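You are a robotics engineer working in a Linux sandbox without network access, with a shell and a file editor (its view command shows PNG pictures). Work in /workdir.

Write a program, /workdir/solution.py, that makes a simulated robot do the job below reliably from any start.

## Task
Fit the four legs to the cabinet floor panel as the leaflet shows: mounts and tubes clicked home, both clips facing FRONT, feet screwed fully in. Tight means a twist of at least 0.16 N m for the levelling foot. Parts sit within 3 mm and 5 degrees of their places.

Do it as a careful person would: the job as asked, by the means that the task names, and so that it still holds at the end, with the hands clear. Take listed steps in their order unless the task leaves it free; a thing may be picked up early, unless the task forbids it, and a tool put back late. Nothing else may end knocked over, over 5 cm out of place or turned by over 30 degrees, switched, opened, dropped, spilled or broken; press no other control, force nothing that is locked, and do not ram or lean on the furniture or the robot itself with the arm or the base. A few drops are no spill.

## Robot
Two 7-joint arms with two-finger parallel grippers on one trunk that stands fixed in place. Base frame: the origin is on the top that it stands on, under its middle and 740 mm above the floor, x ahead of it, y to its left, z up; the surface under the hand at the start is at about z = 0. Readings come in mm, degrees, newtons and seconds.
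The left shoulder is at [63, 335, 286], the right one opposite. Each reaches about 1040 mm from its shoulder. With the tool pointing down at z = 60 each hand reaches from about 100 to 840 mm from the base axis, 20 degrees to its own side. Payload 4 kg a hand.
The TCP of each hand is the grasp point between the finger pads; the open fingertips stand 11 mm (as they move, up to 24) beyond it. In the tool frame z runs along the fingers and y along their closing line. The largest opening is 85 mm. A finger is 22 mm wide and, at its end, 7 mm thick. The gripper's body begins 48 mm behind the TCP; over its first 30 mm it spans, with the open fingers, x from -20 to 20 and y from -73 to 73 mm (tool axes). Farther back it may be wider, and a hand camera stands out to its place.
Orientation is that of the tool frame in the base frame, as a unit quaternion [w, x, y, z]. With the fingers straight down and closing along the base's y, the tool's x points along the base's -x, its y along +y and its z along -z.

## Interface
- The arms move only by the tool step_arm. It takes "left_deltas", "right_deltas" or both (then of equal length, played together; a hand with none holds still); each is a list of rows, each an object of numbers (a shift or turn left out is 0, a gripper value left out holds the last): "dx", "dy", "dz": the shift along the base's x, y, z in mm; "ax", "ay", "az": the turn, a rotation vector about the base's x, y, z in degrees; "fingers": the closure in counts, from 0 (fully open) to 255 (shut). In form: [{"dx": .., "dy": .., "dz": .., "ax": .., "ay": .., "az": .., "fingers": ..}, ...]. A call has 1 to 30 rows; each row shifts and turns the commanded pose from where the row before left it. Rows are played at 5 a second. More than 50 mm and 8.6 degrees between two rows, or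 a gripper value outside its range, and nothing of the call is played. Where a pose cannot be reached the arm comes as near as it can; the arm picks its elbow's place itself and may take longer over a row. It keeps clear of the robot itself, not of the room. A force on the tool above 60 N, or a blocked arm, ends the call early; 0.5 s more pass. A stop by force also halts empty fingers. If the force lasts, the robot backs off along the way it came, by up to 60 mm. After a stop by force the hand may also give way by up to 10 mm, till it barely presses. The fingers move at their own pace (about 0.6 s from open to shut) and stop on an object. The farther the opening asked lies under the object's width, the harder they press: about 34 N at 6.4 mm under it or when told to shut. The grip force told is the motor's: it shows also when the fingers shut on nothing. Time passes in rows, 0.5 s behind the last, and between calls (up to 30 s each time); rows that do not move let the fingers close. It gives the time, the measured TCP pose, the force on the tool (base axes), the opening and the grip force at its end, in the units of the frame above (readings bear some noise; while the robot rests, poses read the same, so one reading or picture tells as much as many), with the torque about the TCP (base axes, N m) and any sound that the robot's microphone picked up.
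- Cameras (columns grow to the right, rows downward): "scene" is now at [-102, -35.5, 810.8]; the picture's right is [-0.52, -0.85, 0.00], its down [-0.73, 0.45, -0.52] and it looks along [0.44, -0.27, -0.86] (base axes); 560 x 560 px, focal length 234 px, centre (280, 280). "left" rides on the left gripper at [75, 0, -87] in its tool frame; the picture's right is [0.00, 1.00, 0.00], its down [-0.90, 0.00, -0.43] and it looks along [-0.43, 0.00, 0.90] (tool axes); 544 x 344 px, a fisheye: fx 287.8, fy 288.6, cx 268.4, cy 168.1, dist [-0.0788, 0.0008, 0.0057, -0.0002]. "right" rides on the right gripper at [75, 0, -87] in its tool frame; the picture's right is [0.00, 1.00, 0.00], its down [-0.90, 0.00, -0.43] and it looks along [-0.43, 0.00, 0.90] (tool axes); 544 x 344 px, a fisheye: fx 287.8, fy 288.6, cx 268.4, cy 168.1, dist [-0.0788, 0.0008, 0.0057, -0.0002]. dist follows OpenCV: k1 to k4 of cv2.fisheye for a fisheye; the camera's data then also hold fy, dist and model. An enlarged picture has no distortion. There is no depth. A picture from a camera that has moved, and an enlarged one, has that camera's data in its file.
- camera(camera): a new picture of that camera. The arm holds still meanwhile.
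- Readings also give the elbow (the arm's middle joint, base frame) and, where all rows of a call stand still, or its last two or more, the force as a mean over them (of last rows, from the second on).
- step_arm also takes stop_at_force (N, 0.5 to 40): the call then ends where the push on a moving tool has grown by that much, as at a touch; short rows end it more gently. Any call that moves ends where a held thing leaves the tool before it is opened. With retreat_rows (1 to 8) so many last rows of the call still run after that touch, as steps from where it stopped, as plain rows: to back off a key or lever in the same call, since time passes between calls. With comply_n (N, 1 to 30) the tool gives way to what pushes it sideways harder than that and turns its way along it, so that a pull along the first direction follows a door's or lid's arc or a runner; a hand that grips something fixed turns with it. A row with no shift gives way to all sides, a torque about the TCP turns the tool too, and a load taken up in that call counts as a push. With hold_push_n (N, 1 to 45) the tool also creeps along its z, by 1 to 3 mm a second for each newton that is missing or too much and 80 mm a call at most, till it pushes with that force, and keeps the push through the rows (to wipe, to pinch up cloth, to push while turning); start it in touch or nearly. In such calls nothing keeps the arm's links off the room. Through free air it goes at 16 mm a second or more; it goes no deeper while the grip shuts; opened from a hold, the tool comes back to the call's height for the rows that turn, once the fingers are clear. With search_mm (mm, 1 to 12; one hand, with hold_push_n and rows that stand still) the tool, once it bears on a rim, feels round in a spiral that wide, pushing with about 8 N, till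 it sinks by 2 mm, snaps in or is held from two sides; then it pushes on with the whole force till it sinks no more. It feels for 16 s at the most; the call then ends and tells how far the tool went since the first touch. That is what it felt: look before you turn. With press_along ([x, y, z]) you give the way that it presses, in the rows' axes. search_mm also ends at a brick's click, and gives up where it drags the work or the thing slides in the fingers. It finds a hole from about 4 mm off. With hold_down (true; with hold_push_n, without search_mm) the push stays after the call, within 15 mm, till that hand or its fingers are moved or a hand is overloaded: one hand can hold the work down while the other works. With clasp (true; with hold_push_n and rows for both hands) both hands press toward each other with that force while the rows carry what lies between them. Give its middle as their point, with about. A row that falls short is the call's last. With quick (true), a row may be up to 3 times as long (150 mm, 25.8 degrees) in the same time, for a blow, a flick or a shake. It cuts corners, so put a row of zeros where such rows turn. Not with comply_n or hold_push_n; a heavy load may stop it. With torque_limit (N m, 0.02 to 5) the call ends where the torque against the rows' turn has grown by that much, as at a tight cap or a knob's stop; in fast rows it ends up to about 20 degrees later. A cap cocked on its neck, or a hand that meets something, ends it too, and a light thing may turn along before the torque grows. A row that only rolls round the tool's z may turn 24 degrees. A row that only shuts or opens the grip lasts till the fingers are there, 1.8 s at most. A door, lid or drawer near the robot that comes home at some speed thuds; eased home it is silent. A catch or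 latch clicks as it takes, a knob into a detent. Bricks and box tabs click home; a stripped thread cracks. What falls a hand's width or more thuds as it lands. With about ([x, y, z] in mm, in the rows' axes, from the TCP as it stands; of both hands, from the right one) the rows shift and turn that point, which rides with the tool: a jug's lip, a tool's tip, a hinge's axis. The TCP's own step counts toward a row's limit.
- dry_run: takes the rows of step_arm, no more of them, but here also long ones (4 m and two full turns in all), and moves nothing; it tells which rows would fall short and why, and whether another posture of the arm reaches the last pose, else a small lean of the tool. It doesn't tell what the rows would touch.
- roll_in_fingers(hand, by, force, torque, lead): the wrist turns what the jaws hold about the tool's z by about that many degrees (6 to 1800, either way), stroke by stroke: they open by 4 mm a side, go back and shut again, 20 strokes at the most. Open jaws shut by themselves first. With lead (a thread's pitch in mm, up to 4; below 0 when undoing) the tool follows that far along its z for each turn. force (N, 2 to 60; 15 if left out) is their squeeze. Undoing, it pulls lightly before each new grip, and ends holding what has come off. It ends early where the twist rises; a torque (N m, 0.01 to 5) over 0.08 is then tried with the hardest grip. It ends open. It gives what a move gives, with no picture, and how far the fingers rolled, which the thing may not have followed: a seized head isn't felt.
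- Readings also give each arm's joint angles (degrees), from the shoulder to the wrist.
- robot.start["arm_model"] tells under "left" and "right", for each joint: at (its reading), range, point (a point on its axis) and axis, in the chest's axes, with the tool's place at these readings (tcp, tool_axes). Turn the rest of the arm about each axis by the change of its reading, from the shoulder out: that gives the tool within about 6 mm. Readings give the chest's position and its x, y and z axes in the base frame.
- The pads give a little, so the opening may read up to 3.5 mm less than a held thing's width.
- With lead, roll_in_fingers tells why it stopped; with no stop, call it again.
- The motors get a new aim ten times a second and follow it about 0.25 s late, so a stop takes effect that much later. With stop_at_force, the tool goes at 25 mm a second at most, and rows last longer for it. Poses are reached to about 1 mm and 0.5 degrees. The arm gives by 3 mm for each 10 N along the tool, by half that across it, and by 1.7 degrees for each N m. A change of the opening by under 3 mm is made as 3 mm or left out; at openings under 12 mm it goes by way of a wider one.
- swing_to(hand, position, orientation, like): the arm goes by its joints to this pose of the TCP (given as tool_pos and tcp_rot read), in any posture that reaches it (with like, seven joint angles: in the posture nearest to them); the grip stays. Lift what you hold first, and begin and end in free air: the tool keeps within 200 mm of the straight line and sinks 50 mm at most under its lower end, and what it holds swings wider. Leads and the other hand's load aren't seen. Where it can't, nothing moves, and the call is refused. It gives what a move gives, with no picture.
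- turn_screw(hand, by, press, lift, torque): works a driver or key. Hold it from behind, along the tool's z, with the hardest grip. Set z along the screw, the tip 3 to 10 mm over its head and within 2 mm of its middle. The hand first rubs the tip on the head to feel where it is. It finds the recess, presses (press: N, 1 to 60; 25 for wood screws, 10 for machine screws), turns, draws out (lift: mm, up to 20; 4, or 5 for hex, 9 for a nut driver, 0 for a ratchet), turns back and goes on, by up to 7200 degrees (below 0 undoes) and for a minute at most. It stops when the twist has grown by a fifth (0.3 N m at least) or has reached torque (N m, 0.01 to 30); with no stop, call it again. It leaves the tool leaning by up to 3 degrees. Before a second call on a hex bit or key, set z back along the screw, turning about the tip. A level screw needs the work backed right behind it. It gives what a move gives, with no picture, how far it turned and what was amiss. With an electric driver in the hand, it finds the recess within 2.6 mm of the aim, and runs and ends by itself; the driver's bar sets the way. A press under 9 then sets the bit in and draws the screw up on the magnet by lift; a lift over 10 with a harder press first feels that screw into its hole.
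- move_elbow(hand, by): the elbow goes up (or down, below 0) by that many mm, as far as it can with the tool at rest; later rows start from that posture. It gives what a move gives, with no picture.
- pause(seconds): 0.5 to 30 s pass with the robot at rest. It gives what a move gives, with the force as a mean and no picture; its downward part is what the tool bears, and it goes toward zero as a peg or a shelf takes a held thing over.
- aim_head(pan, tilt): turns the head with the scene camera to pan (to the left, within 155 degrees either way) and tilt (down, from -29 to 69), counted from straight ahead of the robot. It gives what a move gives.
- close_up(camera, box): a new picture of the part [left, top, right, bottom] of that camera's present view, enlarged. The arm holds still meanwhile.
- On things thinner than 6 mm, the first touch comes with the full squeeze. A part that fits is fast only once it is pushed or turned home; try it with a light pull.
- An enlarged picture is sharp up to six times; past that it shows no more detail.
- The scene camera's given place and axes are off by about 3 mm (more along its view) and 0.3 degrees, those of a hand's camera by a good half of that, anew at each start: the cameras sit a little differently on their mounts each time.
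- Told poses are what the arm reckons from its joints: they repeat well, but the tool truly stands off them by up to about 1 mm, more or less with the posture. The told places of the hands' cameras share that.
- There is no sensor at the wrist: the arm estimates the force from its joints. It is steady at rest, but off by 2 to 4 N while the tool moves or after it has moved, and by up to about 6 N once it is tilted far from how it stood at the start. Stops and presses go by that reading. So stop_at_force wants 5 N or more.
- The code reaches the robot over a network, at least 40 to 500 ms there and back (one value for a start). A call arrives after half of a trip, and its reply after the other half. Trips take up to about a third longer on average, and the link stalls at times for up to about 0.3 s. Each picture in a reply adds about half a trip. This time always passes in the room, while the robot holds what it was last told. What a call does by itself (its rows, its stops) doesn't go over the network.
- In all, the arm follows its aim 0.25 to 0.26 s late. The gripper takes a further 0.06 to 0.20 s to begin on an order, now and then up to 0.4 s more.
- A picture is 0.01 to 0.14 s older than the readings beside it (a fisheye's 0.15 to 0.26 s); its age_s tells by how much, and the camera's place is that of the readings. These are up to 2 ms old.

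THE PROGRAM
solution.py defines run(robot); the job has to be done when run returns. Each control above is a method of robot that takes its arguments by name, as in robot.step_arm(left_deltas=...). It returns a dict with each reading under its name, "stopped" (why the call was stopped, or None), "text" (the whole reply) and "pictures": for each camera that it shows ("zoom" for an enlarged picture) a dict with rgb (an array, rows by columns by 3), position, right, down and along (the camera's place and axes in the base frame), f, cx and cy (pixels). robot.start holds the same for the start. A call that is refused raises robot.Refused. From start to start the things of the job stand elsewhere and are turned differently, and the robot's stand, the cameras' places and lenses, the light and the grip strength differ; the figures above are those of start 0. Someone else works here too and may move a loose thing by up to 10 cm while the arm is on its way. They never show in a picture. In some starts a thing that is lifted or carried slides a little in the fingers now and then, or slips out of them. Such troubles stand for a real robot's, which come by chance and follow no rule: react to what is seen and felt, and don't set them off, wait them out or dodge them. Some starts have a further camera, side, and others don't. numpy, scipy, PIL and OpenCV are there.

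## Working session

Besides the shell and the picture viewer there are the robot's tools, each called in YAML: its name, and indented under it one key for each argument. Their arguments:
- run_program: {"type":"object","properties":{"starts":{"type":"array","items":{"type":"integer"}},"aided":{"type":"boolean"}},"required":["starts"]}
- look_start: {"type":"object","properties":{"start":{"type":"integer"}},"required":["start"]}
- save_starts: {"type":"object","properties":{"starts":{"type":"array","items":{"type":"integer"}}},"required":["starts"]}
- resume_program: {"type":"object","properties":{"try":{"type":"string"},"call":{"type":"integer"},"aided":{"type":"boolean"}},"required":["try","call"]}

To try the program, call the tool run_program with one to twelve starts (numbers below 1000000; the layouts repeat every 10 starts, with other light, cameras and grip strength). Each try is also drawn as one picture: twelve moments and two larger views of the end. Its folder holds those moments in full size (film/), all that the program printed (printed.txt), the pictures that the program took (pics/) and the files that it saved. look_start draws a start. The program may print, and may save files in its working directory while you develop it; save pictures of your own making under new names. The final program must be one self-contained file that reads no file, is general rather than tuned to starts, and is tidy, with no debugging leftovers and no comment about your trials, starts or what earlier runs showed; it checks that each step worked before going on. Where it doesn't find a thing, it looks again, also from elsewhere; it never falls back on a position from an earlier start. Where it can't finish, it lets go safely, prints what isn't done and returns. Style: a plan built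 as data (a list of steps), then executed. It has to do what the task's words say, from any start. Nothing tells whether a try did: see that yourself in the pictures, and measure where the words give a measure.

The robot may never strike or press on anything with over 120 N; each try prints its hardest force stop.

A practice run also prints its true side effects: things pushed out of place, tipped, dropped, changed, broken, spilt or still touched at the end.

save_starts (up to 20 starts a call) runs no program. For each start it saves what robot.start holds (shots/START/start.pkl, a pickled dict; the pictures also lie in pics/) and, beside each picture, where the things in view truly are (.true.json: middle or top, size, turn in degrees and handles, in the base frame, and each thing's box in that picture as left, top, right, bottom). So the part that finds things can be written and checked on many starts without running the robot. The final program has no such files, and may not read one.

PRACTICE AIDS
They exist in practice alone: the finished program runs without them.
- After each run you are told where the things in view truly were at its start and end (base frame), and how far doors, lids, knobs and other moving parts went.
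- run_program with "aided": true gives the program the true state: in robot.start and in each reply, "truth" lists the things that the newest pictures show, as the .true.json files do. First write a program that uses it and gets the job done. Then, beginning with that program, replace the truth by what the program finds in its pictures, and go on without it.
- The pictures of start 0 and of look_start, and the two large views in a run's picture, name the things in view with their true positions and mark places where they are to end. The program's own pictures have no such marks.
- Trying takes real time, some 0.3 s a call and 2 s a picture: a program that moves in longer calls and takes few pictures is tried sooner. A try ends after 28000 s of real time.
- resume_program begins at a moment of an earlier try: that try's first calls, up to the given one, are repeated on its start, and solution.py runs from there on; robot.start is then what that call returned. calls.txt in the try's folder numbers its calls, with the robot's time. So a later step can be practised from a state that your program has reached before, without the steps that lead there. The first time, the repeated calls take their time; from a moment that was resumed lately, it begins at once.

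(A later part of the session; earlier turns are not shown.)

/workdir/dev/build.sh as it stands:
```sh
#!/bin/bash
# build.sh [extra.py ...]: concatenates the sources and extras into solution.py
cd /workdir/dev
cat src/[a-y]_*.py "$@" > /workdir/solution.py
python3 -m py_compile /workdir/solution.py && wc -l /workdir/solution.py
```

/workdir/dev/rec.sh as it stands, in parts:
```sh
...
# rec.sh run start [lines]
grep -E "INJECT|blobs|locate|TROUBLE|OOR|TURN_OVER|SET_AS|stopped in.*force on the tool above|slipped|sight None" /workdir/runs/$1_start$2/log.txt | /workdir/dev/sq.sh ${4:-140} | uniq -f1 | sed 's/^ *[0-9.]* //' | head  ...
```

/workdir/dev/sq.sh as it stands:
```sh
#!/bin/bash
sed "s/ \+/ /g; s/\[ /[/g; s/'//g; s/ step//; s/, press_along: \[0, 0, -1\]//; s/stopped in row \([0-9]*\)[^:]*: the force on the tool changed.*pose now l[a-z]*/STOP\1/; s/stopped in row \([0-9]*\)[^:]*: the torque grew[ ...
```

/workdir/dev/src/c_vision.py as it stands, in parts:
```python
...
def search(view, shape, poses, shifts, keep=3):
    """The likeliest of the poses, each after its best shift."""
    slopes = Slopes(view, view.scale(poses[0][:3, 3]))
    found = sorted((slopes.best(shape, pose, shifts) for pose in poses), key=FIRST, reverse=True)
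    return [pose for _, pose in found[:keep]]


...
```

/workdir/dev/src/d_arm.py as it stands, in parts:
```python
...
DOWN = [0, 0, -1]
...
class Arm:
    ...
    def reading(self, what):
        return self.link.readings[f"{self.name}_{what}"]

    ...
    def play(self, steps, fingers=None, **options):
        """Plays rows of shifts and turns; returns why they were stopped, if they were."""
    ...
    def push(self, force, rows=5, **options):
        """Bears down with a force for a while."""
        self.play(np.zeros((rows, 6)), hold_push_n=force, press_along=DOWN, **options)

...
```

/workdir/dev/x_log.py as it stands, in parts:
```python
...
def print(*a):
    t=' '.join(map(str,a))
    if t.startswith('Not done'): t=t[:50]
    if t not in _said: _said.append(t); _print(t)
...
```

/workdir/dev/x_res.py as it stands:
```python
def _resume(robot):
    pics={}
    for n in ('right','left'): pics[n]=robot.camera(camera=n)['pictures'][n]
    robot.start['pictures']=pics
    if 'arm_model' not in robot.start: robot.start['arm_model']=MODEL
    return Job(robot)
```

```bash
cd /workdir/runs; for s in 10 11 12 13 15 16 19; do echo "== $s"; grep -B7 -A2 "heard: pop" 050_start$s/log.txt | /workdir/dev/sq.sh 190 | sed 's/ J [-0-9 ]*//' | cut -c1-165; done
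```

```text
== 10
1115.8 #608 r 3 [406. -424.6 143.5 25.4 0.5 -0. ] F [-0.1 0.5 -0.9] T [0.03, -0.14, 0.19] w 61.1 0tube(407,-425,73)-91/0 ount(407,-425,28)-90/0 foot(407,-425,119)-33
1115.8 stroke True turned 1070 (np.float64(25.0), np.int64(0), True) 
1116.8 #609 r 1 [405.5 -425.8 145.8 25.3 -0.1 0.2] F [-1.1 -0.2 -1.2] T [-0.06, -0.28, 0.24] w 61.1 0tube(407,-425,73)-91/0 ount(407,-425,28)-90/0 foot(407,-425,119)
1117.8 #610 r 1 [406.5 -425. 147.1 25.4 -0.1 0.2] F [-0.2 -0.1 -1. ] T [-0.1, -0.09, 0.28] w 61.1 0tube(407,-425,73)-91/0 ount(407,-425,28)-90/0 foot(407,-425,119)-3
1118.7 #611 r 1 [406. -425.3 148.4 25.8 0.2 -0.2] F [0.5 1.4 -2. ] T [-0.27, -0.15, 0.37] w 61.1 0tube(407,-425,73)-91/0 ount(407,-425,28)-90/0 foot(407,-425,119)-33
1120.4 #612 paus r 0 {seconds: 1.0} [406. -425.2 148.2 25.8 0.2 -0.2] F [0.5 1.3 -1.8] T [-0.26, -0.15, 0.37] w 61.1 0tube(407,-425,73)-91/0 ount(407,-425,28)-90/0 f
1122.2 #613 r 1 [406. -425.2 148.4 25.7 0.1 -0.2] F [0. 1.6 0.9] T [-0.27, -0.15, 0.35] w 51.2 41tube(407,-425,73)-91/0 ount(407,-425,28)-90/0 foot(407,-425,119)-33/
1128.5 #614 r 30 {hold_push: 8, torque_li: 0.35} [405.9 -425. 148.2 10.6 -0.1 -0.4] F [0.5 -0.1 -0.6] T [-0.07, -0.16, 0.22] w 51.2 41TSTOP23 tube(407,-425,73)-93/0 
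1130.2 #615 paus r 0 {seconds: 1.0} [405.9 -425. 148.2 10.6 -0.1 -0.4] F [0.4 0. -0.7] T [-0.06, -0.14, 0.22] w 51.2 41heard: snap tube(407,-425,73)-93/0 ount(407,-4
1131.3 #616 r 2 {hold_push: 8} [406.1 -425. 148.1 10.4 0. -0.3] F [-2.2 0.3 10.9] T [-0.02, -0.01, 0.34] w 51.2 41tube(407,-425,73)-93/0 ount(407,-425,28)-91/0 foot(
== 11
 886.9 #451 paus r 0 {seconds: 1.0} [455. -84.7 147.7 15.6 -0.4 0.1] F [-2.1 -1.6 7.3] T [-0.08, -0.1, 0.33] w 51.5 34foot(457,-84,119)165/0 tube(456,-84,73)-2/0 oun
 888.0 #452 r 2 {hold_push: 8} [455.1 -84.8 147.6 15.2 -0.2 0.1] F [-2.8 -1.1 9.4] T [-0.27, -0.18, 0.37] w 51.5 34foot(457,-84,119)164/0 tube(457,-84,73)-2/0 ount(4
 889.7 #453 paus r 0 {seconds: 1.0} [455.1 -84.8 147.7 15.2 -0.2 -0. ] F [-2.7 -1.1 9.4] T [-0.3, -0.18, 0.36] w 51.5 34foot(457,-84,119)164/0 tube(457,-84,73)-2/0 o
 890.8 #454 r 2 {hold_push: 8} [455. -84.7 147.7 14.7 -0.2 -0.1] F [-1.3 -1.1 7.7] T [-0.21, 0.02, 0.34] w 51.5 34foot(457,-84,119)164/0 tube(457,-84,73)-2/0 ount(45
 892.5 #455 paus r 0 {seconds: 1.0} [455.1 -84.7 147.6 14.7 -0.3 -0. ] F [-1.4 -1.2 7.7] T [-0.17, 0.02, 0.34] w 51.5 34foot(457,-84,119)164/0 tube(457,-84,73)-2/0 o
 893.5 #456 r 2 {hold_push: 8} [455.1 -84.5 147.8 14.3 -0.3 -0. ] F [-2. -1.3 7.8] T [-0.26, -0.07, 0.38] w 51.5 34foot(457,-84,119)163/0 tube(457,-84,73)-2/0 ount(4
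 895.2 #457 paus r 0 {seconds: 1.0} [455.1 -84.5 147.8 14.1 -0.4 0.1] F [-2.1 -1.3 7.8] T [-0.23, -0.07, 0.38] w 51.5 34foot(457,-84,119)163/0 tube(457,-84,73)-2/0 o
 896.3 #458 r 2 {hold_push: 8} [455.3 -84.3 147.8 13.3 -0.2 -0. ] F [-2.2 -0.4 6.7] T [0.15, -0.29, 0.25] w 51.5 34heard: pop foot(457,-84,119)162/0 tube(457,-84,73)
 898.0 #459 paus r 0 {seconds: 1.0} [455.2 -84.2 147.8 13.2 -0.2 -0. ] F [-2.3 -0.3 7. ] T [0.08, -0.27, 0.26] w 51.5 34heard: snap foot(457,-83,119)162/0 tube(457,-
 899.2 #460 r 2 {hold_push: 8} [455.2 -84.3 147.7 13.2 -0.3 -0. ] F [-3. -0.8 9.5] T [-0.03, -0.3, 0.35] w 51.5 34foot(457,-84,119)162/0 tube(457,-84,73)-3/0 ount(45
== 12
1842.2 #1087 paus r 0 {seconds: 1.0} [296. -173.8 147.8 24.6 -0.2 -0. ] F [1.8 -0.6 -2.2] T [-0.04, 0.38, -0.09] w 51.7 33clip(292,-174,62)-90/0 ount(296,-174,28)90
1843.2 #1088 r 2 {hold_push: 8} [296.1 -173.7 147.7 24.5 -0.2 -0.2] F [-0.4 -2.4 11.2] T [-0.08, 0.47, 0.03] w 51.7 33clip(292,-174,62)-90/0 ount(296,-174,28)90/0 f
1844.8 #1089 paus r 0 {seconds: 1.0} [296.1 -173.7 147.7 24.6 -0.3 -0.2] F [-0.5 -2.4 11.2] T [-0.07, 0.45, 0.04] w 51.7 33clip(292,-174,62)-90/0 ount(296,-174,28)9
1845.8 #1090 r 2 {hold_push: 8} [296.1 -173.7 147.7 24.2 -0.3 -0.2] F [-0.1 -2.4 8.8] T [-0.05, 0.4, 0.15] w 51.7 33clip(292,-174,62)-90/0 ount(296,-174,28)90/0 foo
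1847.4 #1091 paus r 0 {seconds: 1.0} [296.1 -173.7 147.7 24.2 -0.3 -0.2] F [-0.1 -2.3 8.7] T [-0.08, 0.38, 0.13] w 51.7 33clip(292,-174,62)-90/0 ount(296,-174,28)90
1848.4 #1092 r 2 {hold_push: 8} [296. -173.7 147.7 24. -0.4 -0.3] F [0.1 -2.5 8.9] T [-0.07, 0.42, 0.21] w 51.7 33clip(292,-174,62)-90/0 ount(296,-174,28)90/0 foot(
1850.0 #1093 paus r 0 {seconds: 1.0} [296. -173.7 147.7 24. -0.4 -0.3] F [0.2 -2.6 8.8] T [-0.07, 0.41, 0.21] w 51.7 33clip(292,-174,62)-90/0 ount(296,-174,28)90/0 
1850.9 #1094 r 2 {hold_push: 8} [296. -173.4 147.6 23. -0.5 -0.3] F [0.1 -2.1 6.2] T [-0.01, 0.36, 0.03] w 51.7 33heard: pop clip(292,-174,62)-91/0 ount(296,-174,28
1852.5 #1095 paus r 0 {seconds: 1.0} [296. -173.4 147.6 23. -0.4 -0.3] F [0.2 -2.1 6.2] T [0.0, 0.36, 0.03] w 51.7 33heard: snap clip(292,-174,62)-91/0 ount(296,-17
1853.5 #1096 r 2 {hold_push: 8} [296.1 -173.4 147.6 22.7 -0.3 -0.3] F [-0.3 -2.9 9. ] T [-0.03, 0.36, 0.23] w 51.7 33clip(292,-174,62)-91/0 ount(296,-174,28)89/0 fo
== 13
 911.4 #474 paus r 0 {seconds: 1.0} [405.6 -134.7 147.1 24.1 0.1 -0.3] F [-0.5 -0.5 -0.7] T [-0.09, 0.15, 0.31] w 51.7 41tube(407,-134,73)-92/0 foot(407,-134,119)-1
 912.6 #475 r 2 {hold_push: 8} [405.7 -134.6 147.1 24. 0.1 -0.3] F [-2.8 -2. 10.2] T [-0.14, 0.26, 0.4] w 51.7 42tube(407,-134,73)-92/0 foot(407,-134,119)-142/0 ount
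 914.4 #476 paus r 0 {seconds: 1.0} [405.8 -134.7 147.1 24. -0. -0.4] F [-3. -2.1 10.1] T [-0.13, 0.23, 0.4] w 51.7 40tube(407,-134,73)-92/0 foot(407,-134,119)-142/0
 915.6 #477 r 2 {hold_push: 8} [405.7 -134.7 147.1 23.7 0.1 -0.3] F [-2.4 -2. 8.2] T [-0.2, 0.21, 0.51] w 51.7 41tube(407,-134,73)-93/0 foot(407,-134,119)-142/0 ount
 917.4 #478 paus r 0 {seconds: 1.0} [405.7 -134.8 147.1 23.8 -0.1 -0.2] F [-2.5 -2. 8.2] T [-0.17, 0.17, 0.52] w 51.7 40tube(407,-134,73)-93/0 foot(407,-134,119)-142
 918.6 #479 r 2 {hold_push: 8} [405.7 -134.8 147.1 23.4 -0.2 -0.4] F [-2.3 -2.3 8.2] T [-0.16, 0.3, 0.68] w 51.7 40tube(407,-134,73)-93/0 foot(407,-134,119)-143/0 ou
 920.4 #480 paus r 0 {seconds: 1.0} [405.7 -134.8 147.1 23.3 -0.2 -0.4] F [-2.4 -2.2 8.2] T [-0.16, 0.27, 0.66] w 51.7 40tube(407,-134,73)-93/0 foot(407,-134,119)-14
 921.6 #481 r 2 {hold_push: 8} [406. -134.6 147.1 22.7 0. -0.2] F [-1.8 -1.7 7.6] T [-0.22, 0.05, 0.48] w 51.7 41heard: pop tube(407,-134,73)-94/0 foot(407,-134,119)
 923.4 #482 paus r 0 {seconds: 1.0} [405.8 -134.6 147. 22.6 0. -0.2] F [-2.2 -1.6 7.5] T [-0.2, -0.01, 0.5] w 51.7 40heard: snap tube(407,-134,73)-94/0 foot(407,-134
 924.5 #483 r 2 {hold_push: 8} [405.8 -134.5 147. 22.5 -0. -0.4] F [-2.2 -1.7 8. ] T [-0.25, 0.11, 0.57] w 51.7 40tube(407,-134,73)-94/0 foot(407,-134,119)-143/0 oun
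--
1964.9 #1073 l 8 {hold_push: 8, torque_li: 0.4} [245.8 -323.7 154.5 -24.6 -0.2 0. ] F [-2.9 3.4 8. ] T [-0.04, -0.27, 0.15] w 51.3 20clip(241,-324,62)-89/0 ount(247,
1966.6 #1074 l 1 [245.8 -323.6 154.4 -24.7 -0.1 0. ] F [-2.1 0.3 -1.2] T [-0.25, -0.26, 0.09] w 61.2 0clip(241,-324,62)-89/0 ount(247,-324,28)-90/0 foot(247,-324,125
1969.1 #1075 l 9 [245.8 -323.6 147.7 25.2 0.2 -0.1] F [-0.2 0.8 -1.7] T [-0.28, -0.04, 0.21] w 61.2 0clip(241,-324,62)-89/0 ount(247,-324,28)-90/0 foot(247,-324,125)
1969.1 stroke False turned 499 (np.float64(25.0), np.int64(0), False) 
1970.1 #1076 l 1 [245.8 -323.6 151.2 25.2 0.2 -0.1] F [0.4 0.6 -1.8] T [-0.3, -0.01, -0.01] w 61.2 0clip(241,-324,62)-89/0 ount(247,-324,28)-90/0 foot(247,-324,125)5
1971.2 #1077 l 1 [246.3 -324. 153.7 25.5 -0.1 -0. ] F [1. 0.5 -0.8] T [-0.22, 0.2, 0.11] w 61.2 0clip(241,-324,62)-89/0 ount(247,-324,28)-90/0 foot(247,-324,125)5/0 
1972.2 #1078 l 1 [245.4 -323.2 153.8 25.5 -0.1 -0. ] F [0.8 0.6 -0.6] T [-0.19, 0.16, 0.22] w 61.2 0clip(241,-324,62)-89/0 ount(247,-324,28)-90/0 foot(247,-324,125)5
1973.4 #1079 l 1 [245.9 -322.7 155.2 25.2 -0.1 -0.2] F [-0.7 -0.1 2.5] T [-0.1, -0.12, 0.01] w 51.7 16heard: pop clip(241,-323,63)-89/0 ount(246,-324,29)-90/0 foot(2
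1977.0 #1080 l 8 {hold_push: 8, torque_li: 0.4} [246.2 -323.8 154.7 -24.6 -0.6 0.1] F [0.7 1.4 8.3] T [0.16, -0.1, 0.34] w 51.7 20clip(241,-324,63)-90/0 ount(246,-32
1978.6 #1081 l 1 [246.1 -323.7 154.6 -24.6 -0.6 0.1] F [0.4 0.1 -1.5] T [-0.04, 0.02, 0.35] w 61.2 0clip(241,-324,63)-90/0 ount(246,-324,29)-91/0 foot(246,-324,126)-
== 15
1889.0 #1024 l 5 [246.4 -223.7 142.5 24.7 0.3 0.1] F [2. 1.3 -0.8] T [-0.11, 0.17, -0.03] w 60.8 0clip(242,-225,62)-89/0 tube(246,-225,73)-2/0 foot(246,-225,119)102/
1889.0 stroke False turned 1067 (np.float64(25.0), np.int64(0), True) 
1889.9 #1025 l 1 [245.2 -224.6 145.8 24.6 -0.1 -0.2] F [1.7 -0.2 -1.2] T [0.06, 0.16, 0.05] w 60.8 0clip(242,-225,62)-89/0 tube(246,-225,73)-2/0 foot(246,-225,119)10
1890.8 #1026 l 1 [245.5 -224.4 147. 25.1 -0.2 0.2] F [0.8 1.8 -2.3] T [-0.29, 0.01, -0.01] w 60.8 0clip(242,-225,62)-89/0 tube(246,-225,73)-2/0 foot(246,-225,119)102
1891.7 #1027 l 1 [246.7 -223.5 148.2 25.1 -0.1 0.3] F [1.1 1.1 -2.7] T [-0.19, 0.37, 0.0] w 61.2 0clip(242,-225,62)-89/0 tube(246,-225,73)-2/0 foot(246,-225,119)102/
1893.4 #1028 paus l 0 {seconds: 1.0} [246.6 -223.5 148. 25.1 0. 0.5] F [1.1 1. -2.6] T [-0.18, 0.35, -0.01] w 60.8 0clip(242,-225,62)-89/0 tube(246,-225,73)-2/0 foot
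1895.0 #1029 l 1 [246.8 -224.3 148.6 24.8 -0. 0.2] F [1. 2.9 -0.4] T [-0.25, 0.15, 0.14] w 51.6 32clip(242,-225,62)-89/0 tube(246,-225,73)-2/0 foot(246,-225,119)102/
1903.4 #1030 l 30 {hold_push: 8, torque_li: 0.35} [246.7 -224.3 148.3 6.2 -0.1 0.3] F [1.7 -0.4 -1.1] T [0.1, -0.03, 0.07] w 51.6 32TSTOP27 clip(242,-225,62)-90/0 tu
1905.1 #1031 paus l 0 {seconds: 1.0} [246.8 -224.4 148.3 6.2 -0.1 0.3] F [1.6 0. -1.7] T [0.12, 0.03, 0.06] w 51.6 32heard: snap clip(242,-225,62)-90/0 tube(246,-224
1906.3 #1032 l 2 {hold_push: 8} [246.9 -224.6 148.3 6. -0.1 0.5] F [0.6 3.3 8.8] T [0.2, 0.16, 0.15] w 51.6 32clip(242,-225,62)-90/0 tube(246,-224,73)-3/0 foot(246,-
== 16
1187.4 #616 r 1 [456.7 -273.5 147.7 25.2 -0.2 0.1] F [0.6 0.3 0.4] T [0.03, 0.04, 0.18] w 52.0 28foot(457,-274,119)132/0 tube(457,-274,73)-92/0 ount(457,-274,28)-90/
1194.1 #617 r 30 {hold_push: 8, torque_li: 0.35} [456.7 -273.5 147.5 7.8 -0.3 -0. ] F [0. -1.3 -0.3] T [0.22, -0.13, 0.24] w 52.0 29TSTOP25 foot(457,-274,119)115/0 t
1195.8 #618 paus r 0 {seconds: 1.0} [456.7 -273.5 147.5 7.8 -0.3 -0. ] F [-0.1 -1. -0.5] T [0.22, -0.12, 0.24] w 52.0 29foot(457,-274,119)115/0 tube(457,-274,73)-93/
1197.0 #619 r 2 {hold_push: 8} [456.9 -273.5 147.5 7.6 -0.3 -0. ] F [-2.7 -1.6 10.1] T [0.21, -0.02, 0.42] w 52.0 28foot(457,-274,119)115/0 tube(457,-274,73)-93/0 ou
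1198.8 #620 paus r 0 {seconds: 1.0} [456.9 -273.5 147.5 7.6 -0.3 -0. ] F [-2.8 -1.6 10.1] T [0.21, -0.04, 0.42] w 52.0 29foot(457,-274,119)115/0 tube(457,-274,73)-93
1199.9 #621 r 2 {hold_push: 8} [456.8 -273.5 147.5 7.5 -0.5 -0. ] F [-2.5 -1.5 8.2] T [0.21, -0.04, 0.47] w 52.0 28foot(457,-274,119)114/0 tube(457,-274,73)-93/0 oun
1201.7 #622 paus r 0 {seconds: 1.0} [456.8 -273.5 147.5 7.5 -0.5 -0. ] F [-2.6 -1.7 8.2] T [0.23, -0.07, 0.47] w 52.0 28foot(457,-274,119)114/0 tube(457,-274,73)-93/
1202.8 #623 r 2 {hold_push: 8} [456.9 -273.3 147.4 6.5 -0.5 0.1] F [-2.4 -1.6 8.6] T [0.17, -0.02, 0.32] w 52.0 29heard: pop foot(457,-274,118)114/0 tube(457,-274,73
1204.6 #624 paus r 0 {seconds: 1.0} [456.8 -273.3 147.4 6.5 -0.6 0.1] F [-2.4 -1.4 8.6] T [0.16, -0.03, 0.31] w 52.0 29heard: snap foot(457,-274,118)114/0 tube(457,-
1205.8 #625 r 2 {hold_push: 8} [456.8 -273.3 147.4 6.4 -0.6 0.1] F [-1.9 -1.6 6.6] T [0.14, -0.03, 0.43] w 52.0 28foot(457,-274,118)114/0 tube(457,-274,73)-94/0 ount
== 19
1325.2 #645 r 5 [355.9 -574.3 143.3 24.2 0.2 0. ] F [0.1 0.1 -1.9] T [0.07, 0.0, 0.19] w 61.2 0ount(357,-575,28)-90/0 foot(357,-575,119)-44/0 tube(357,-575,73)-92/0
1325.2 stroke True turned 1084 (np.float64(25.0), np.int64(0), True) 
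1326.3 #646 r 1 [356.8 -574.8 146.9 24.6 -0.3 0.2] F [-1.4 0.6 -1.6] T [0.06, -0.23, 0.01] w 61.2 0ount(357,-575,28)-90/0 foot(357,-575,119)-44/0 tube(357,-575,73)-9
1327.5 #647 r 1 [356.7 -574.8 146.6 25.2 0.2 0. ] F [-1.3 0.8 -1.7] T [0.01, -0.15, -0.03] w 61.2 0ount(357,-575,28)-90/0 foot(357,-575,119)-44/0 tube(357,-575,73)-9
1328.6 #648 r 1 [355.8 -574. 147.4 25.1 0.2 0. ] F [-1.1 0.3 -1.3] T [0.13, -0.07, -0.01] w 61.2 0ount(357,-575,28)-90/0 foot(357,-575,119)-44/0 tube(357,-575,73)-92
1330.5 #649 paus r 0 {seconds: 1.0} [355.8 -574.1 147.3 25.1 0.2 0. ] F [-1.1 0.4 -1.3] T [0.11, -0.09, 0.0] w 61.2 0ount(357,-575,28)-90/0 foot(357,-575,119)-44/0 t
1332.2 #650 r 1 [355.9 -574.4 147.5 24.8 -0.1 -0.4] F [-3. -2.8 -0.2] T [-0.01, -0.06, 0.09] w 51.4 36ount(357,-575,28)-90/0 foot(357,-575,119)-44/0 tube(357,-575,73
1333.9 #651 r 30 {hold_push: 8, torque_li: 0.35} [355.9 -574.2 147.5 23.8 -0. -0.4] F [-1.3 -1. -1.3] T [0.12, -0.03, 0.1] w 51.4 37TSTOP4 ount(357,-575,28)-91/0 foo
1336.0 #652 paus r 0 {seconds: 1.0} [355.9 -574.3 147.4 23.8 -0. -0.4] F [-1.5 -0.2 -1.3] T [0.12, -0.03, 0.1] w 51.4 37heard: snap ount(357,-575,28)-91/0 foot(357,-
1337.2 #653 r 2 {hold_push: 8} [356. -574.4 147.4 23.7 -0. -0.4] F [-4.2 1.7 11.7] T [0.17, 0.13, 0.27] w 51.4 36ount(357,-575,28)-91/0 foot(357,-575,118)-45/0 tube(
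--
1571.5 #780 r 8 {hold_push: 8, torque_li: 0.4} [200.4 -386.1 150.9 -24.7 13.8 -0.4] F [-1.7 -1.5 8.7] T [0.16, 0.0, 0.12] w 51.1 17clip(191,-384,62)-89/0 tube(197,-3
1573.2 #781 r 1 [200.4 -386.2 150.9 -24.7 13.8 -0.3] F [-1.4 -0.9 -0.9] T [0.15, -0.02, 0.07] w 61.2 0clip(191,-384,62)-89/0 tube(197,-385,73)1/0 foot(197,-385,122)-
1575.9 #782 r 9 [200.4 -383. 148.1 25.2 14. 0.2] F [-0.9 -1.3 -1. ] T [0.21, -0.18, 0.23] w 61.2 0clip(191,-384,62)-89/0 tube(197,-385,73)1/0 foot(197,-385,122)-142/
1575.9 stroke False turned 799 (np.float64(25.0), np.int64(14), False) 
1577.1 #783 r 1 [200.2 -382.3 150.6 25.2 14. 0.2] F [-0.6 -1.2 -1.9] T [0.15, -0.05, 0.13] w 61.2 0clip(191,-384,62)-89/0 tube(197,-385,73)1/0 foot(197,-385,122)-142
1578.2 #784 r 1 [200. -382.4 150.5 25.2 14. 0.2] F [-0.6 -1.2 -1.9] T [0.14, -0.05, 0.12] w 61.2 0clip(191,-384,62)-89/0 tube(197,-385,73)1/0 foot(197,-385,122)-142/
1579.3 #785 r 1 [200.1 -384. 151.5 25.6 13.9 0.2] F [0. -1.3 -2. ] T [0.26, 0.08, 0.09] w 61.2 0clip(191,-384,62)-89/0 tube(197,-385,73)1/0 foot(197,-385,122)-142/0 
1580.6 #786 r 1 [200. -383.1 151.7 25.7 14.4 -0. ] F [-0.9 -1.5 -1. ] T [0.23, -0.11, 0.2] w 51.1 17heard: pop clip(192,-385,62)-89/0 tube(197,-385,73)1/0 foot(197,-
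1583.1 #787 r 8 {hold_push: 8, torque_li: 0.4} [200.1 -386.2 151. -24.6 14.2 -0.2] F [-2.3 0.9 4.2] T [-0.2, -0.01, 0.19] w 51.1 18heard: snap clip(192,-385,62)-89/0
1584.9 #788 r 1 [200. -386.2 151. -24.6 14.1 -0.1] F [-1.8 0.7 -2.2] T [-0.22, -0.03, 0.16] w 61.2 0clip(192,-385,62)-89/0 tube(197,-385,73)1/0 foot(197,-385,121)168
```

```bash
cd /workdir/runs; awk '/#1079 /,/#1110 /' 050_start13/log.txt | /workdir/dev/sq.sh 260 | sed 's/ J [-0-9 ]*//; s/clip([-0-9,]*)[-0-9/]*//; s/tube([-0-9,]*)[-0-9/]*//' | cut -c1-200
```

```text
1973.4 #1079 l 1 [245.9 -322.7 155.2 25.2 -0.1 -0.2] F [-0.7 -0.1 2.5] T [-0.1, -0.12, 0.01] w 51.7 16heard: pop  ount(246,-324,29)-90/0 foot(246,-323,126)5/0 
1977.0 #1080 l 8 {hold_push: 8, torque_li: 0.4} [246.2 -323.8 154.7 -24.6 -0.6 0.1] F [0.7 1.4 8.3] T [0.16, -0.1, 0.34] w 51.7 20 ount(246,-324,29)-91/0 foot(246,-324,126)-45/0 
1978.6 #1081 l 1 [246.1 -323.7 154.6 -24.6 -0.6 0.1] F [0.4 0.1 -1.5] T [-0.04, 0.02, 0.35] w 61.2 0 ount(246,-324,29)-91/0 foot(246,-324,126)-45/0 
1981.2 #1082 l 9 [245.2 -323.2 145.8 25.3 0.5 -0.2] F [-0.5 1.8 -0.3] T [-0.44, -0.05, 0.16] w 61.2 0 ount(246,-324,29)-91/0 foot(246,-324,126)-45/0 
1981.2 stroke False turned 549 (np.float64(25.0), np.int64(0), False) 
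1982.4 #1083 l 1 [245.3 -323.1 145.9 25.2 0.5 -0.2] F [-0.5 1.6 -0.2] T [-0.39, -0.05, 0.17] w 68.4 0 ount(246,-324,29)-91/0 foot(246,-324,126)-45/0 
1984.2 #1084 l 5 [245.3 -322.4 185.6 25.2 0.5 -0.2] F [-0.9 1.6 0.5] T [-0.48, -0.15, 0.17] w 68.4 0 ount(246,-324,29)-91/0 foot(246,-324,126)-45/0 
1985.6 #1085 l 1 [245.4 -322.5 185.6 25.2 0.5 -0.2] F [-0.9 1.7 0.2] T [-0.5, -0.17, 0.19] w 23.9 0 ount(246,-324,29)-91/0 foot(246,-324,126)-45/0 
1989.4 #1086 l 15 [247.9 -330.2 190.9 -75. -7.2 0.4] F [-0.2 0.1 -1.5] T [-0.05, 0.03, 0.1] w 23.9 0 ount(246,-324,29)-91/0 foot(246,-324,126)-45/0 
1993.2 #1087 l 19 {stop_at_f: 6} [247.7 -330.4 172.4 -74.7 -7. 0. ] F [0. -0.6 -1.8] T [-0.23, 0.0, 0.21] w 24.3 0stopped in row 15 (left hand): the force on the tool changed by as muc  ount(246,-324,
1995.1 #1088 l 5 {hold_push: 16.8} [248.8 -332.5 171.6 -74.7 -7.8 -0.1] F [-0.3 2.1 15.6] T [-0.16, 0.05, 0.11] w 24.3 0 ount(246,-324,29)-91/1 foot(247,-326,125)-45/1 
1996.8 #1089 l 5 {hold_push: 29.4} [248.3 -332.9 171.7 -74.7 -8.1 -0. ] F [-1.7 6.9 29. ] T [0.08, 0.06, 0.11] w 24.7 2 ount(246,-324,29)-91/1 foot(247,-327,125)-45/1 
1998.7 #1090 l 5 {hold_push: 35.7} [248.5 -333. 171.6 -74.8 -8.4 0. ] F [-2.8 8.7 35.7] T [0.18, 0.08, 0.1] w 25.1 3 ount(247,-325,29)-91/1 foot(247,-327,125)-45/1 
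2000.6 #1091 l 5 {hold_push: 42.0} [248.8 -333.7 171.6 -74.7 -8.1 -0.2] F [-3.4 11.6 42.5] T [0.33, 0.12, 0.05] w 25.5 7 ount(247,-325,29)-91/1 foot(247,-327,125)-45/2 
2002.0 #1092 l 3 {hold_push: 8} [249.2 -332. 172.2 -74.8 -7.6 -0.3] F [0. 1.6 14.4] T [-0.24, -0.08, 0.09] w 23.2 5 ount(247,-325,29)-91/1 foot(247,-326,125)-45/1 
2003.4 #1093 l 4 [248.7 -331. 172.6 -74.8 -7. 0. ] F [0.6 0.8 -0.5] T [-0.32, 0.05, 0.21] w 24.7 0stopped in row 2 (left hand): the held thing left the tool; the comman  ount(247,-324,29)-91/0 foot(24
2005.4 #1094 l 6 [248.7 -331.2 197.6 -74.6 -7.2 0. ] F [0.1 -0.1 -1.6] T [-0.26, 0.08, 0.11] w 24.7 0 ount(247,-324,29)-91/0 foot(247,-324,126)-45/0 
2012.4 #1095 l 30 [272. 542.4 329.9 45. 0. 0.3] F [-0.3 3.7 0.6] T [-0.62, 0.02, 0.1] w 24.7 0
2013.8 #1096 r 1 [58.7 -630. 330.5 -90. -0. 0. ] F [-0.1 -1.6 -0.5] T [0.06, 0.08, 0.02] w 24.7 0
2017.8 #1097 r 16 [405.5 -323.7 182.8 -44.9 0.3 0.1] F [-0.1 -0.8 -1.7] T [-0.04, -0.01, 0.09] w 24.7 0ount(406,-324,28)-90/0  foot(406,-324,119)3/0
2020.9 #1098 r 18 {stop_at_f: 6} [405.9 -323.8 164.6 -44.9 -0.1 -0.1] F [-0.6 0.1 1.1] T [-0.12, -0.01, 0.08] w 24.7 0stopped in row 12 (right hand): the force on the tool changed by as mu ount(406,-3
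2022.7 #1099 r 5 {hold_push: 16.8} [406.3 -323.7 164.4 -45. -0.1 -0.2] F [-4.3 0.3 16.8] T [-0.13, 0.18, 0.08] w 25.5 1ount(407,-324,28)-90/0  foot(407,-324,119)3/0
2025.0 #1100 r 5 {hold_push: 29.4} [406.8 -323.5 164.3 -44.9 -0.1 -0.3] F [-6.4 1.3 29.1] T [-0.13, 0.34, 0.13] w 23.9 3ount(407,-324,28)-90/0  foot(407,-324,118)3/0
2026.9 #1101 r 5 {hold_push: 35.7} [406.9 -323.3 164.3 -44.9 -0.2 -0.3] F [-6.4 0.5 34.7] T [-0.16, 0.41, 0.14] w 23.9 4ount(407,-324,28)-90/0  foot(407,-324,118)3/0
2028.7 #1102 r 5 {hold_push: 42.0} [407.1 -323.2 164.2 -44.9 -0.2 -0.3] F [-7.8 0.3 41.3] T [-0.17, 0.49, 0.14] w 24.3 6ount(407,-324,28)-90/0  foot(407,-324,118)3/0
2030.3 #1103 r 3 {hold_push: 8} [406.5 -323.9 164.5 -44.9 -0. -0.1] F [-1.6 1.3 9.4] T [0.02, 0.17, 0.13] w 22.8 0ount(407,-324,28)-90/0  foot(407,-324,118)3/0
2031.5 #1104 r 4 [406.4 -324.4 170.9 -44.9 -0.3 -0.1] F [0.2 -0.1 -0.8] T [-0.13, 0.08, 0.16] w 25.8 0stopped in row 3 (right hand): the held thing left the tool; the comma ount(407,-324,28)-90/0  foo
2033.5 #1105 r 6 [406.4 -324.3 196.2 -44.9 -0.4 -0.1] F [-0.2 -0.9 -1.4] T [0.05, -0.09, 0.03] w 25.8 0ount(407,-324,28)-90/0  foot(407,-324,118)3/0
2036.3 #1106 r 10 [246.1 -134.4 183.1 15.1 0.1 0. ] F [-1.5 -0.6 -0.5] T [0.0, -0.11, 0.1] w 25.8 0  foot(247,-134,119)-117/0 ount(247,-134,28)90/0
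2039.5 #1107 r 18 {stop_at_f: 6} [247. -134.4 164.9 14.9 0.1 -0.1] F [-0.6 -0.9 1.2] T [0.0, 0.02, 0.1] w 22.0 0stopped in row 12 (right hand): the force on the tool changed by as mu   foot(2
2041.3 #1108 r 5 {hold_push: 16.8} [247.1 -134.2 164.8 14.9 0. -0.1] F [-2.3 -2.2 17. ] T [0.01, 0.16, 0.11] w 22.0 0  foot(247,-134,119)-117/0 ount(247,-134,28)90/0
2043.1 #1109 r 5 {hold_push: 29.4} [246.7 -133.7 164.6 14.9 0. -0.2] F [-3.8 -4.3 28.8] T [-0.12, 0.23, 0.09] w 22.8 3  foot(247,-134,118)-117/0 ount(247,-134,28)90/0
2044.9 #1110 r 5 {hold_push: 35.7} [246.6 -133.4 164.5 15.1 0.1 -0.5] F [-4.7 -5.7 37.2] T [-0.19, 0.26, 0.08] w 23.2 5  foot(247,-134,118)-117/0 ount(247,-134,28)90/0
```

```bash
cd /workdir/dev; cat > t60.py <<'E'
import re,sys,numpy as np
def legs(path):
    cur=None
    for l in open(path):
        if '=====' in l:
            if cur: yield cur
            cur=[] if 'screw' in l else None
        elif cur is not None: cur.append(l)
    if cur: yield cur
for s in sys.argv[2:]:
  for leg in legs(f'/workdir/runs/{sys.argv[1]}_start{s}/log.txt'):
    rows=[]
    for l in leg:
        m=re.search(r'#(\d+) (\w+) (\w) (\d+) (\{.*\})? ?\[([^\]]*)\] F \[([^\]]*)\] T \[([^\]]*)\] w ([\d.]+)',l)
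        if not m: continue
        p=np.array(m[6].split(),float); T=eval(m[8]); f=re.search(r'foot\([-\d,]*\)(-?\d+)',l)
        rows.append(dict(n=int(m[1]),c=m[2],k=int(m[4]),o=m[5] or '',p=p,T=T[2],w=float(m[9]),yaw=f and int(f[1]),pop='pop' in l,stop='torque grew' in l))
    ys=[r['yaw'] for r in rows if r['yaw'] is not None]
    if not ys: continue
    tot=np.unwrap(np.array(ys,float),period=360); last=ys[-1]
    free=[r['T'] for r in rows if "'torque_li': 0.4" in r['o'] and not r['stop']]
    out=''
    go=False
    for i,r in enumerate(rows):
        rem=(r['yaw']-last+180)%360-180 if r['yaw'] is not None else 999
        if "'torque_li': 0.35" in r['o']:
            out+=' |%s%d:'%('S' if r['stop'] else 'f',rem); go=True
            if not r['stop']: out+='%d'%(100*r['T'])
        elif go and r['c']=='paus': out+=' %s%d'%('o' if r['w']>58 else '',100*r['T'])+('' if r['w']>58 else '@%d'%rem)
        if r['pop']: out+=' POP'
    print(s,'tot %d free %.0f±%.0f'%(tot[0]-tot[-1],100*np.mean(free),100*np.std(free)),out)
E
python3 t60.py 050 10 11 12 13 14 | cut -c1-330
```

```text
10 tot 1083 free 16±7  |f62:16 o15 |f40:4 o24 |f17:28 o20 |S0: 31@0 39@0 52@-1 55@-1 68@-1 o6 o8 |S0: 14@0 25@0 33@0 38@-1 56@-1 o9
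10 tot 1083 free 13±8  |f65:14 o15 |f42:28 o3 |f20:49 o9 |S18: 12@18 14@18 30@18 40@17 41@17 46@16 47@16 51@15 56@14 o35 o37 |S0: POP 22@0 32@0 39@0 51@-1 59@-1 73@-2 83@-2 o24 o19 |S-1: 26@-1 31@-1 49@-1 69@-2 o10
10 tot 1082 free 14±5  |f63:16 o12 |f40:15 o4 |f18:27 o11 |S-1: 27@-1 28@-1 43@-1 51@-1 63@-1 o10 o11 |S-1: 40@-1 43@-1 54@-1 o13
10 tot 1082 free 14±9  |f63:13 o25 |f41:26 o14 |f18:8 o7 |S9: 12@9 27@9 34@9 41@8 34@8 37@7 34@7 31@7 35@6 34@5 32@5 32@4 o12 |S4: 34@4 48@4 51@4 56@3 o27 o14 |S0: 28@0 41@0 49@0 56@-1 70@-1 o6 o5 |S0: 24@0 31@0 45@0 53@-1 o12
11 tot 1082 free 13±5  |f61:16 o8 |f39:21 o12 |f17:30 o16 |S9: 23@9 36@9 39@8 38@8 33@8 36@7 34@7 38@6 POP 26@5 34@5 42@5 41@4 o3 |S3: 0@3 12@3 13@3 26@3 32@2 30@2 37@1 40@1 28@0 37@0 33@-1 51@-1 o4 o9 |S-1: 28@-1 36@-1 48@-1 60@-2 o3
11 tot 1082 free 10±5  |f62:14 o-5 |f39:22 o14 |f17:20 o18 |S0: 16@0 25@0 41@-1 52@-1 69@-1 o8 o-1 |S0: 16@0 25@0 40@-1 63@-1 o-4
11 tot 1081 free 6±6  |f62:0 o9 |f39:6 o-2 |f16:14 o4 |S1: 16@1 31@1 27@1 36@0 37@0 38@-1 48@-1 o3 o1 |S0: 10@0 18@-1 30@-1 37@-1 56@-1 o-3
11 tot 1081 free 3±7  |f64:6 o7 |f41:0 o1 |f18:15 o-5 |S0: 15@0 22@0 28@0 24@-1 19@-1 32@-1 39@-1 o-2 o-12 |S-1: 9@-1 17@-1 37@-1 o-13
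12 tot 1082 free -30±8  |f61:-16 o-30 |f39:-25 o-22 |f16:-15 o-30 |S6: -25@6 -13@6 -9@5 -1@5 1@4 3@4 2@3 1@3 2@2 3@2 3@1 4@1 o-15 |S-1: -2@-1 8@-1 23@-1 40@-2 o-26 o-18 |S-1: -3@-1 8@-1 19@-1 30@-1 o-17
12 tot 1083 free -14±6  |f62:-24 o-19 |f39:-21 o-31 |f16:-3 o-32 |S1: -11@1 2@1 3@0 0@0 -2@-1 12@-1 o-26 o-27 |S-1: -13@0 -3@-1 14@-1 22@-1 o-22
12 tot 1082 free -30±7  |f60:-36 o-33 |f37:-25 o-49 |f14:-23 o-36 |S5: -16@5 -6@5 -3@4 -4@4 -2@3 -3@2 -4@2 -2@1 -1@1 1@0 -2@-1 2@-1 o-42 |S-1: -26@-1 -16@-1 -3@-1 4@-1 o-42 o-38 |S-1: -25@-1 -16@-1 -4@-1 19@-2 o-38
12 tot 1083 free -31±9  |f68:-43 o-40 |f44:-38 o-30 |f22:-36 o-15 |f0:14 o-24 |S1: -7@1 0@1 11@1 21@0 o-23 o-20 |S1: -9@1 4@1 13@1 21@0 POP 3@-1 21@-1 37@-1 o-23
13 tot 1083 free 12±8  |f63:11 o10 |f40:7 o27 |f18:14 o12 |S8: 16@8 27@8 39@8 33@7 39@7 43@6 47@6 40@5 40@5 35@4 30@4 30@3 o-11 |S3: -6@3 10@2 17@2 13@2 22@1 31@1 34@0 o15 o28 |S0: 31@0 40@0 52@0 66@-1 POP 50@-1 56@-1 68@-2 78@-2 o-4 o24 |S-1: 47@-1 64@-1 80@-2 o16
13 tot 1081 free 15±7  |f61:15 o27 |f39:21 o20 |f15:28 o28 |S12: 28@12 38@12 43@12 45@11 35@11 38@10 38@10 50@10 44@9 49@8 41@8 41@7 o2 |S7: 28@7 37@7 42@6 40@6 35@5 30@5 35@4 39@4 43@4 46@3 o18 o17 |S3: 17@3 27@3 33@2 32@2 36@1 32@1 39@0 46@0 56@-1 47@-1 71@-1 o25 o10 |S-1: 20@-1 42@-1 49@-2 59@-2 o8
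13 tot 1081 free 14±8  |f61:13 o-1 |f39:6 o8 |f17:35 o19 |S7: 34@7 47@7 53@7 63@6 o32 o2 |S4: 28@4 37@4 44@3 47@3 o19 o14 |S0: 31@0 42@0 53@-1 57@-1 o15 o5 |S0: 21@0 28@0 44@-1 59@-1 o2
13 tot 646 free 17±9  POP
13 tot 534 free 19±7  |f63:23 o5 |f40:11 o5 |S17: 27@17 42@17 39@17 35@16 28@15 32@15 28@14 28@14 37@14 37@13 35@13 33@12 o24 |S-1: 32@-1 37@-1 56@-1 71@-2 o3 o0 |S-1: 0@-1 9@-1 26@-1 32@-1 59@-2 o2
14 tot 1082 free -0±7  |f61:5 o7 |f38:-9 o-6 |f15:22 o-4 |S-1: 12@-1 20@-1 37@-1 41@-1 o-5 o-5 |S-1: 12@0 21@-1 36@-1 42@-1 o0
14 tot 1081 free 0±6  |f61:2 o-19 |f38:6 o-15 |f15:9 o3 |S-1: 12@-1 18@-1 36@-1 52@-2 o-4 o-9 |S-1: 14@-1 24@-1 34@-1 o-4
14 tot 1083 free 21±10  |f104:13 o19 |f53:20 o16 |f30:30 o11 |S17: 27@17 40@16 41@16 31@15 28@15 30@14 30@14 31@14 28@13 32@13 24@12 25@12 o8 |S0: 31@0 36@0 51@0 63@-1 o12 o5 |S0: 18@0 32@0 47@0 54@-1 o7
14 tot 1082 free 6±6  |f61:2 o0 |f38:9 o14 |f16:23 o2 |S0: 23@0 31@0 46@-1 o9 o3 |S0: 14@0 19@0 28@0 32@-1 36@-1 49@-1 o-4
```

```bash
cd /workdir/runs; cat 0[2-5]*/log.txt | grep -o "heard: [a-z, ]*[a-z]\( heard: [a-z, ]*\)*" | sed 's/ \(tube\|foot\|ount\|clip\)$//' | sort | uniq -c; cat /workdir/dev/x_e8.py | head -40
```

```text
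    287 heard: pop
    763 heard: snap
      1 heard: snap, snap
     31 heard: thud
      1 heard: thud, thud

_CASE={}
def _setup(robot,kinds):
    job=_resume(robot)
    for a in job.arms: a.calibrated=True
    return job
_run0=_run
def _run(robot):
    job=_resume(robot); w=job.world
    for a in job.arms: a.calibrated=True
    l,r=(np.array(robot.start[n+'_tool_pos']) for n in('left','right'))
    if abs(l[1]-542)<3 and robot.start['left_joint angles'][5]<0:
        job.arm=job.arms[1]; w.set_panel(frame((275,-380,19))); w.missing=lambda k:0
        job.arms[0].parked=True; job.arms[1].unwind(); job.travel(tool((275,-286,200),-30,0),60); return
    if np.linalg.norm(r-(290,-89,193))<5:
        w.set_panel(frame((326,-229,19))); w.leaflet=frame((508,-229,0)); w.missing=lambda k:0
        for n,k in zip(SITES,('mtf','mtf','mtcf','mtc')): w.sites[n].kinds=[dict(m=MOUNT,t=TUBE,c=CLIP,f=FOOT)[x] for x in k]
        for n in('back left','back right'): w.sites[n].turned=1085
        job.link.latches=w.latches-3; job.arms[1].parked=True
        job.relatch(); job.clear_away(); return
    w.set_panel(frame((326,-329,19))); w.leaflet=frame((508,-329,0))
    for s in w.sites.values(): s.kinds=[MOUNT]
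    job.link.latches=w.latches
    w.loose=[Part(TUBE,frame(p)) for p in((355,-572,9),(435,-573,9),(198,-564,9),(278,-566,9))]+[Part(FOOT,frame(p)) for p in((18,-577,0),(564,-625,0),(109,-488,0),(276,-646,8))]
    w.infer_holders(); del w.loose[3]; w.missing=lambda k:0; job.arms[1].parked=True
    job.inspect(TUBE,np.array([258.,-522,28]))
    for n in SITES:
      for _ in range(9):
        try: job.fit_part(TUBE,n); print('ok',n); break
        except Trouble as e: _print(e)
```

```bash
cd /workdir/dev; cat x_res.py; cat x_model.py | cut -c1-200 | head -5; grep -n "^1087\|^108[5-8]" /workdir/runs/050_start13/calls.txt | cut -c1-150
```

```text
def _resume(robot):
    pics={}
    for n in ('right','left'): pics[n]=robot.camera(camera=n)['pictures'][n]
    robot.start['pictures']=pics
    if 'arm_model' not in robot.start: robot.start['arm_model']=MODEL
    return Job(robot)
MODEL={'left': {'at': [32.67, 44.07, -11.43, 45.16, 7.92, 91.31, 139.29], 'range': [[-175.0, 175.0], [-126.0, 126.0], [-175.0, 175.0], [2.0, 145.0], [-175.0, 175.0], [-117.0, 117.0], [-175.0, 175.0]],
1085:1085 1985.6 s step_arm
1086:1086 1989.4 s step_arm
1087:1087 1993.2 s step_arm
1088:1088 1995.1 s step_arm
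```

```bash
cd /workdir/dev; cat > x_e9.py <<'E'

def _run(robot):
    job=_resume(robot); job.arm=arm=job.arms[1]
    v=VARIANT
    if v=='A':
        for f in (16.8,29.4,35.7,42): arm.push(f,comply_n=2)
        arm.push(8,3)
    if v=='B':
        base=np.array(arm.reading('ft_force'))
        for f in (16.8,25,29.4,33,35.7,39,42,42):
            side=(np.array(arm.reading('ft_force'))-base)*[1,1,0]
            arm.play(np.vstack([np.r_[0.25*side,0,0,0],np.zeros((4,6))]),hold_push_n=f,press_along=DOWN)
            if job.link.latches>0: break
        arm.push(8,3)
E
(cat x_e9.py; echo "VARIANT='A'") > x_tmp.py; ./build.sh x_model.py x_res.py x_log.py x_tmp.py
```

```text
2029 /workdir/solution.py
```

resume_program:
  try: "runs/050_start13"
  call: 1087
  aided: true

```text
start 13: the program ran to its end; ended at 2003 s after 7 calls; force stops 0; side effects: cl foot is still touched; picture: runs/051_start13/film.png
truly, at the start (base frame, mm): toe kick clip middle [368.0, 25.0, 14.0], turned -92.0 degrees; toe kick clip middle [479.0, 79.0, 14.0], turned -83.0 degrees; leg mount middle [260.0, 24.0, 28.0], turned 14.0 degrees; leg tube middle [439.0, -442.0, 55.0], turned -88.0 degrees; levelling foot middle [118.0, -430.0, 22.0], turned 83.0 degrees; leg mount middle [240.0, 102.0, 28.0], turned 14.0 degrees; leg tube middle [359.0, -445.0, 55.0], turned -88.0 degrees; levelling foot middle [571.0, -541.0, 22.0], turned 175.0 degrees; leg mount middle [149.0, -4.0, 28.0], turned 14.0 degrees; leg tube middle [279.0, -448.0, 55.0], turned -88.0 degrees; levelling foot middle [99.0, -525.0, 22.0], turned 123.0 degrees; leg mount middle [129.0, 73.0, 28.0], turned 14.0 degrees; leg tube middle [199.0, -450.0, 55.0], turned -88.0 degrees; levelling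 foot middle [425.0, -565.0, 22.0], turned -26.0 degrees; leaflet middle [604.0, -230.0, 133.0], turned -90.0 degrees; drilled block middle [320.0, -486.0, 15.0], turned -88.0 degrees
truly, at the end (base frame, mm): toe kick clip middle [241.0, -324.0, 62.0], turned -90.0 degrees; toe kick clip middle [241.0, -134.0, 62.0], turned -90.0 degrees; leg mount middle [246.0, -324.0, 28.0], turned -91.0 degrees; leg tube middle [407.0, -134.0, 73.0], turned -93.0 degrees; levelling foot middle [246.0, -324.0, 124.0], turned -45.0 degrees; leg mount middle [406.0, -324.0, 28.0], turned -90.0 degrees; leg tube middle [406.0, -324.0, 73.0], turned -92.0 degrees; levelling foot middle [407.0, -134.0, 119.0], turned -142.0 degrees; leg mount middle [407.0, -134.0, 28.0], turned -91.0 degrees; leg tube middle [246.0, -134.0, 73.0], turned -2.0 degrees; levelling foot middle [246.0, -134.0, 119.0], turned -117.0 degrees; leg mount middle [246.0, -134.0, 28.0], turned 90.0 degrees; leg tube middle [246.0, -324.0, 73.0], turned -1.0 degrees; levelling foot middle [406.0, -324.0, 119.0], turned 3.0 degrees; cabinet floor panel middle [321.0, -229.0, 10.0], turned -90.0 degrees; drilled block middle [320.0, -486.0, 15.0], turned -88.0 degrees
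sim 2003 real 9 calls 5
```

```bash
cd /workdir/runs; cat 051_start13/log.txt | /workdir/dev/sq.sh 260 | sed 's/ J [-0-9 ]*//; s/clip([-0-9,]*)[-0-9/]*//; s/tube([-0-9,]*)[-0-9/]*//' | cut -c1-200; cd /workdir/dev; (cat x_e9.py; echo "VARIANT='B'") > x_tmp.py; ./build.sh x_model.py x_res.py x_log.py x_tmp.py
```

```text
1995.9 #1 l 5 {hold_push: 16.8, comply_n: 2} [248.7 -332.4 171.9 -74.7 -7.8 -0.1] F [-0.8 2.7 16.1] T [-0.22, 0.08, 0.28] w 24.3 0 ount(246,-324,29)-91/1 foot(247,-326,125)-45/1 
1997.7 #2 l 5 {hold_push: 29.4, comply_n: 2} [248.2 -330.9 170.8 -75.2 -7.4 0. ] F [-1.7 5.9 28.2] T [0.06, 0.07, 0.31] w 24.7 2 ount(246,-324,28)-91/0 foot(247,-324,124)-45/0 
1999.6 #3 l 5 {hold_push: 35.7, comply_n: 2} [248.4 -331.3 170.5 -75.1 -6.2 0. ] F [-0.5 1.6 34.1] T [0.06, -0.05, 0.33] w 25.1 4 ount(246,-324,28)-91/0 foot(247,-324,124)-45/0 
2001.8 #4 l 5 {hold_push: 42, comply_n: 2} [248.3 -331.4 170.8 -75.1 -4.7 -0. ] F [0. -0.3 0.9] T [0.08, 0.02, 0.06] w 24.3 0stopped in row 5 (left hand): the arm was blocked (hand on something o  oun
2003.2 #5 l 3 {hold_push: 8} [248.2 -331.3 170.8 -75.1 -5.1 -0. ] F [-0.4 1.8 6.5] T [0.13, 0.03, 0.06] w 24.3 0 ount(246,-324,28)-91/0 foot(246,-324,124)-45/0 
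2029 /workdir/solution.py
```

resume_program:
  try: "runs/050_start13"
  call: 1087
  aided: true

```text
start 13: the program ran to its end; ended at 2010 s after 11 calls; force stops 0; side effects: cl foot is still touched; picture: runs/052_start13/film.png
truly, at the start (base frame, mm): toe kick clip middle [368.0, 25.0, 14.0], turned -92.0 degrees; toe kick clip middle [479.0, 79.0, 14.0], turned -83.0 degrees; leg mount middle [260.0, 24.0, 28.0], turned 14.0 degrees; leg tube middle [439.0, -442.0, 55.0], turned -88.0 degrees; levelling foot middle [118.0, -430.0, 22.0], turned 83.0 degrees; leg mount middle [240.0, 102.0, 28.0], turned 14.0 degrees; leg tube middle [359.0, -445.0, 55.0], turned -88.0 degrees; levelling foot middle [571.0, -541.0, 22.0], turned 175.0 degrees; leg mount middle [149.0, -4.0, 28.0], turned 14.0 degrees; leg tube middle [279.0, -448.0, 55.0], turned -88.0 degrees; levelling foot middle [99.0, -525.0, 22.0], turned 123.0 degrees; leg mount middle [129.0, 73.0, 28.0], turned 14.0 degrees; leg tube middle [199.0, -450.0, 55.0], turned -88.0 degrees; levelling foot middle [425.0, -565.0, 22.0], turned -26.0 degrees; leaflet middle [604.0, -230.0, 133.0], turned -90.0 degrees; drilled block middle [320.0, -486.0, 15.0], turned -88.0 degrees
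truly, at the end (base frame, mm): toe kick clip middle [241.0, -324.0, 62.0], turned -90.0 degrees; toe kick clip middle [241.0, -134.0, 62.0], turned -90.0 degrees; leg mount middle [247.0, -324.0, 28.0], turned -91.0 degrees; leg tube middle [407.0, -134.0, 73.0], turned -93.0 degrees; levelling foot middle [247.0, -324.0, 124.0], turned -45.0 degrees; leg mount middle [407.0, -324.0, 28.0], turned -90.0 degrees; leg tube middle [407.0, -324.0, 73.0], turned -92.0 degrees; levelling foot middle [407.0, -134.0, 119.0], turned -142.0 degrees; leg mount middle [407.0, -134.0, 28.0], turned -91.0 degrees; leg tube middle [246.0, -134.0, 73.0], turned -2.0 degrees; levelling foot middle [246.0, -134.0, 119.0], turned -117.0 degrees; leg mount middle [246.0, -134.0, 28.0], turned 90.0 degrees; leg tube middle [247.0, -324.0, 73.0], turned -1.0 degrees; levelling foot middle [407.0, -324.0, 119.0], turned 3.0 degrees; cabinet floor panel middle [322.0, -229.0, 10.0], turned -90.0 degrees; drilled block middle [320.0, -486.0, 15.0], turned -88.0 degrees
sim 2010 real 17 calls 9
```

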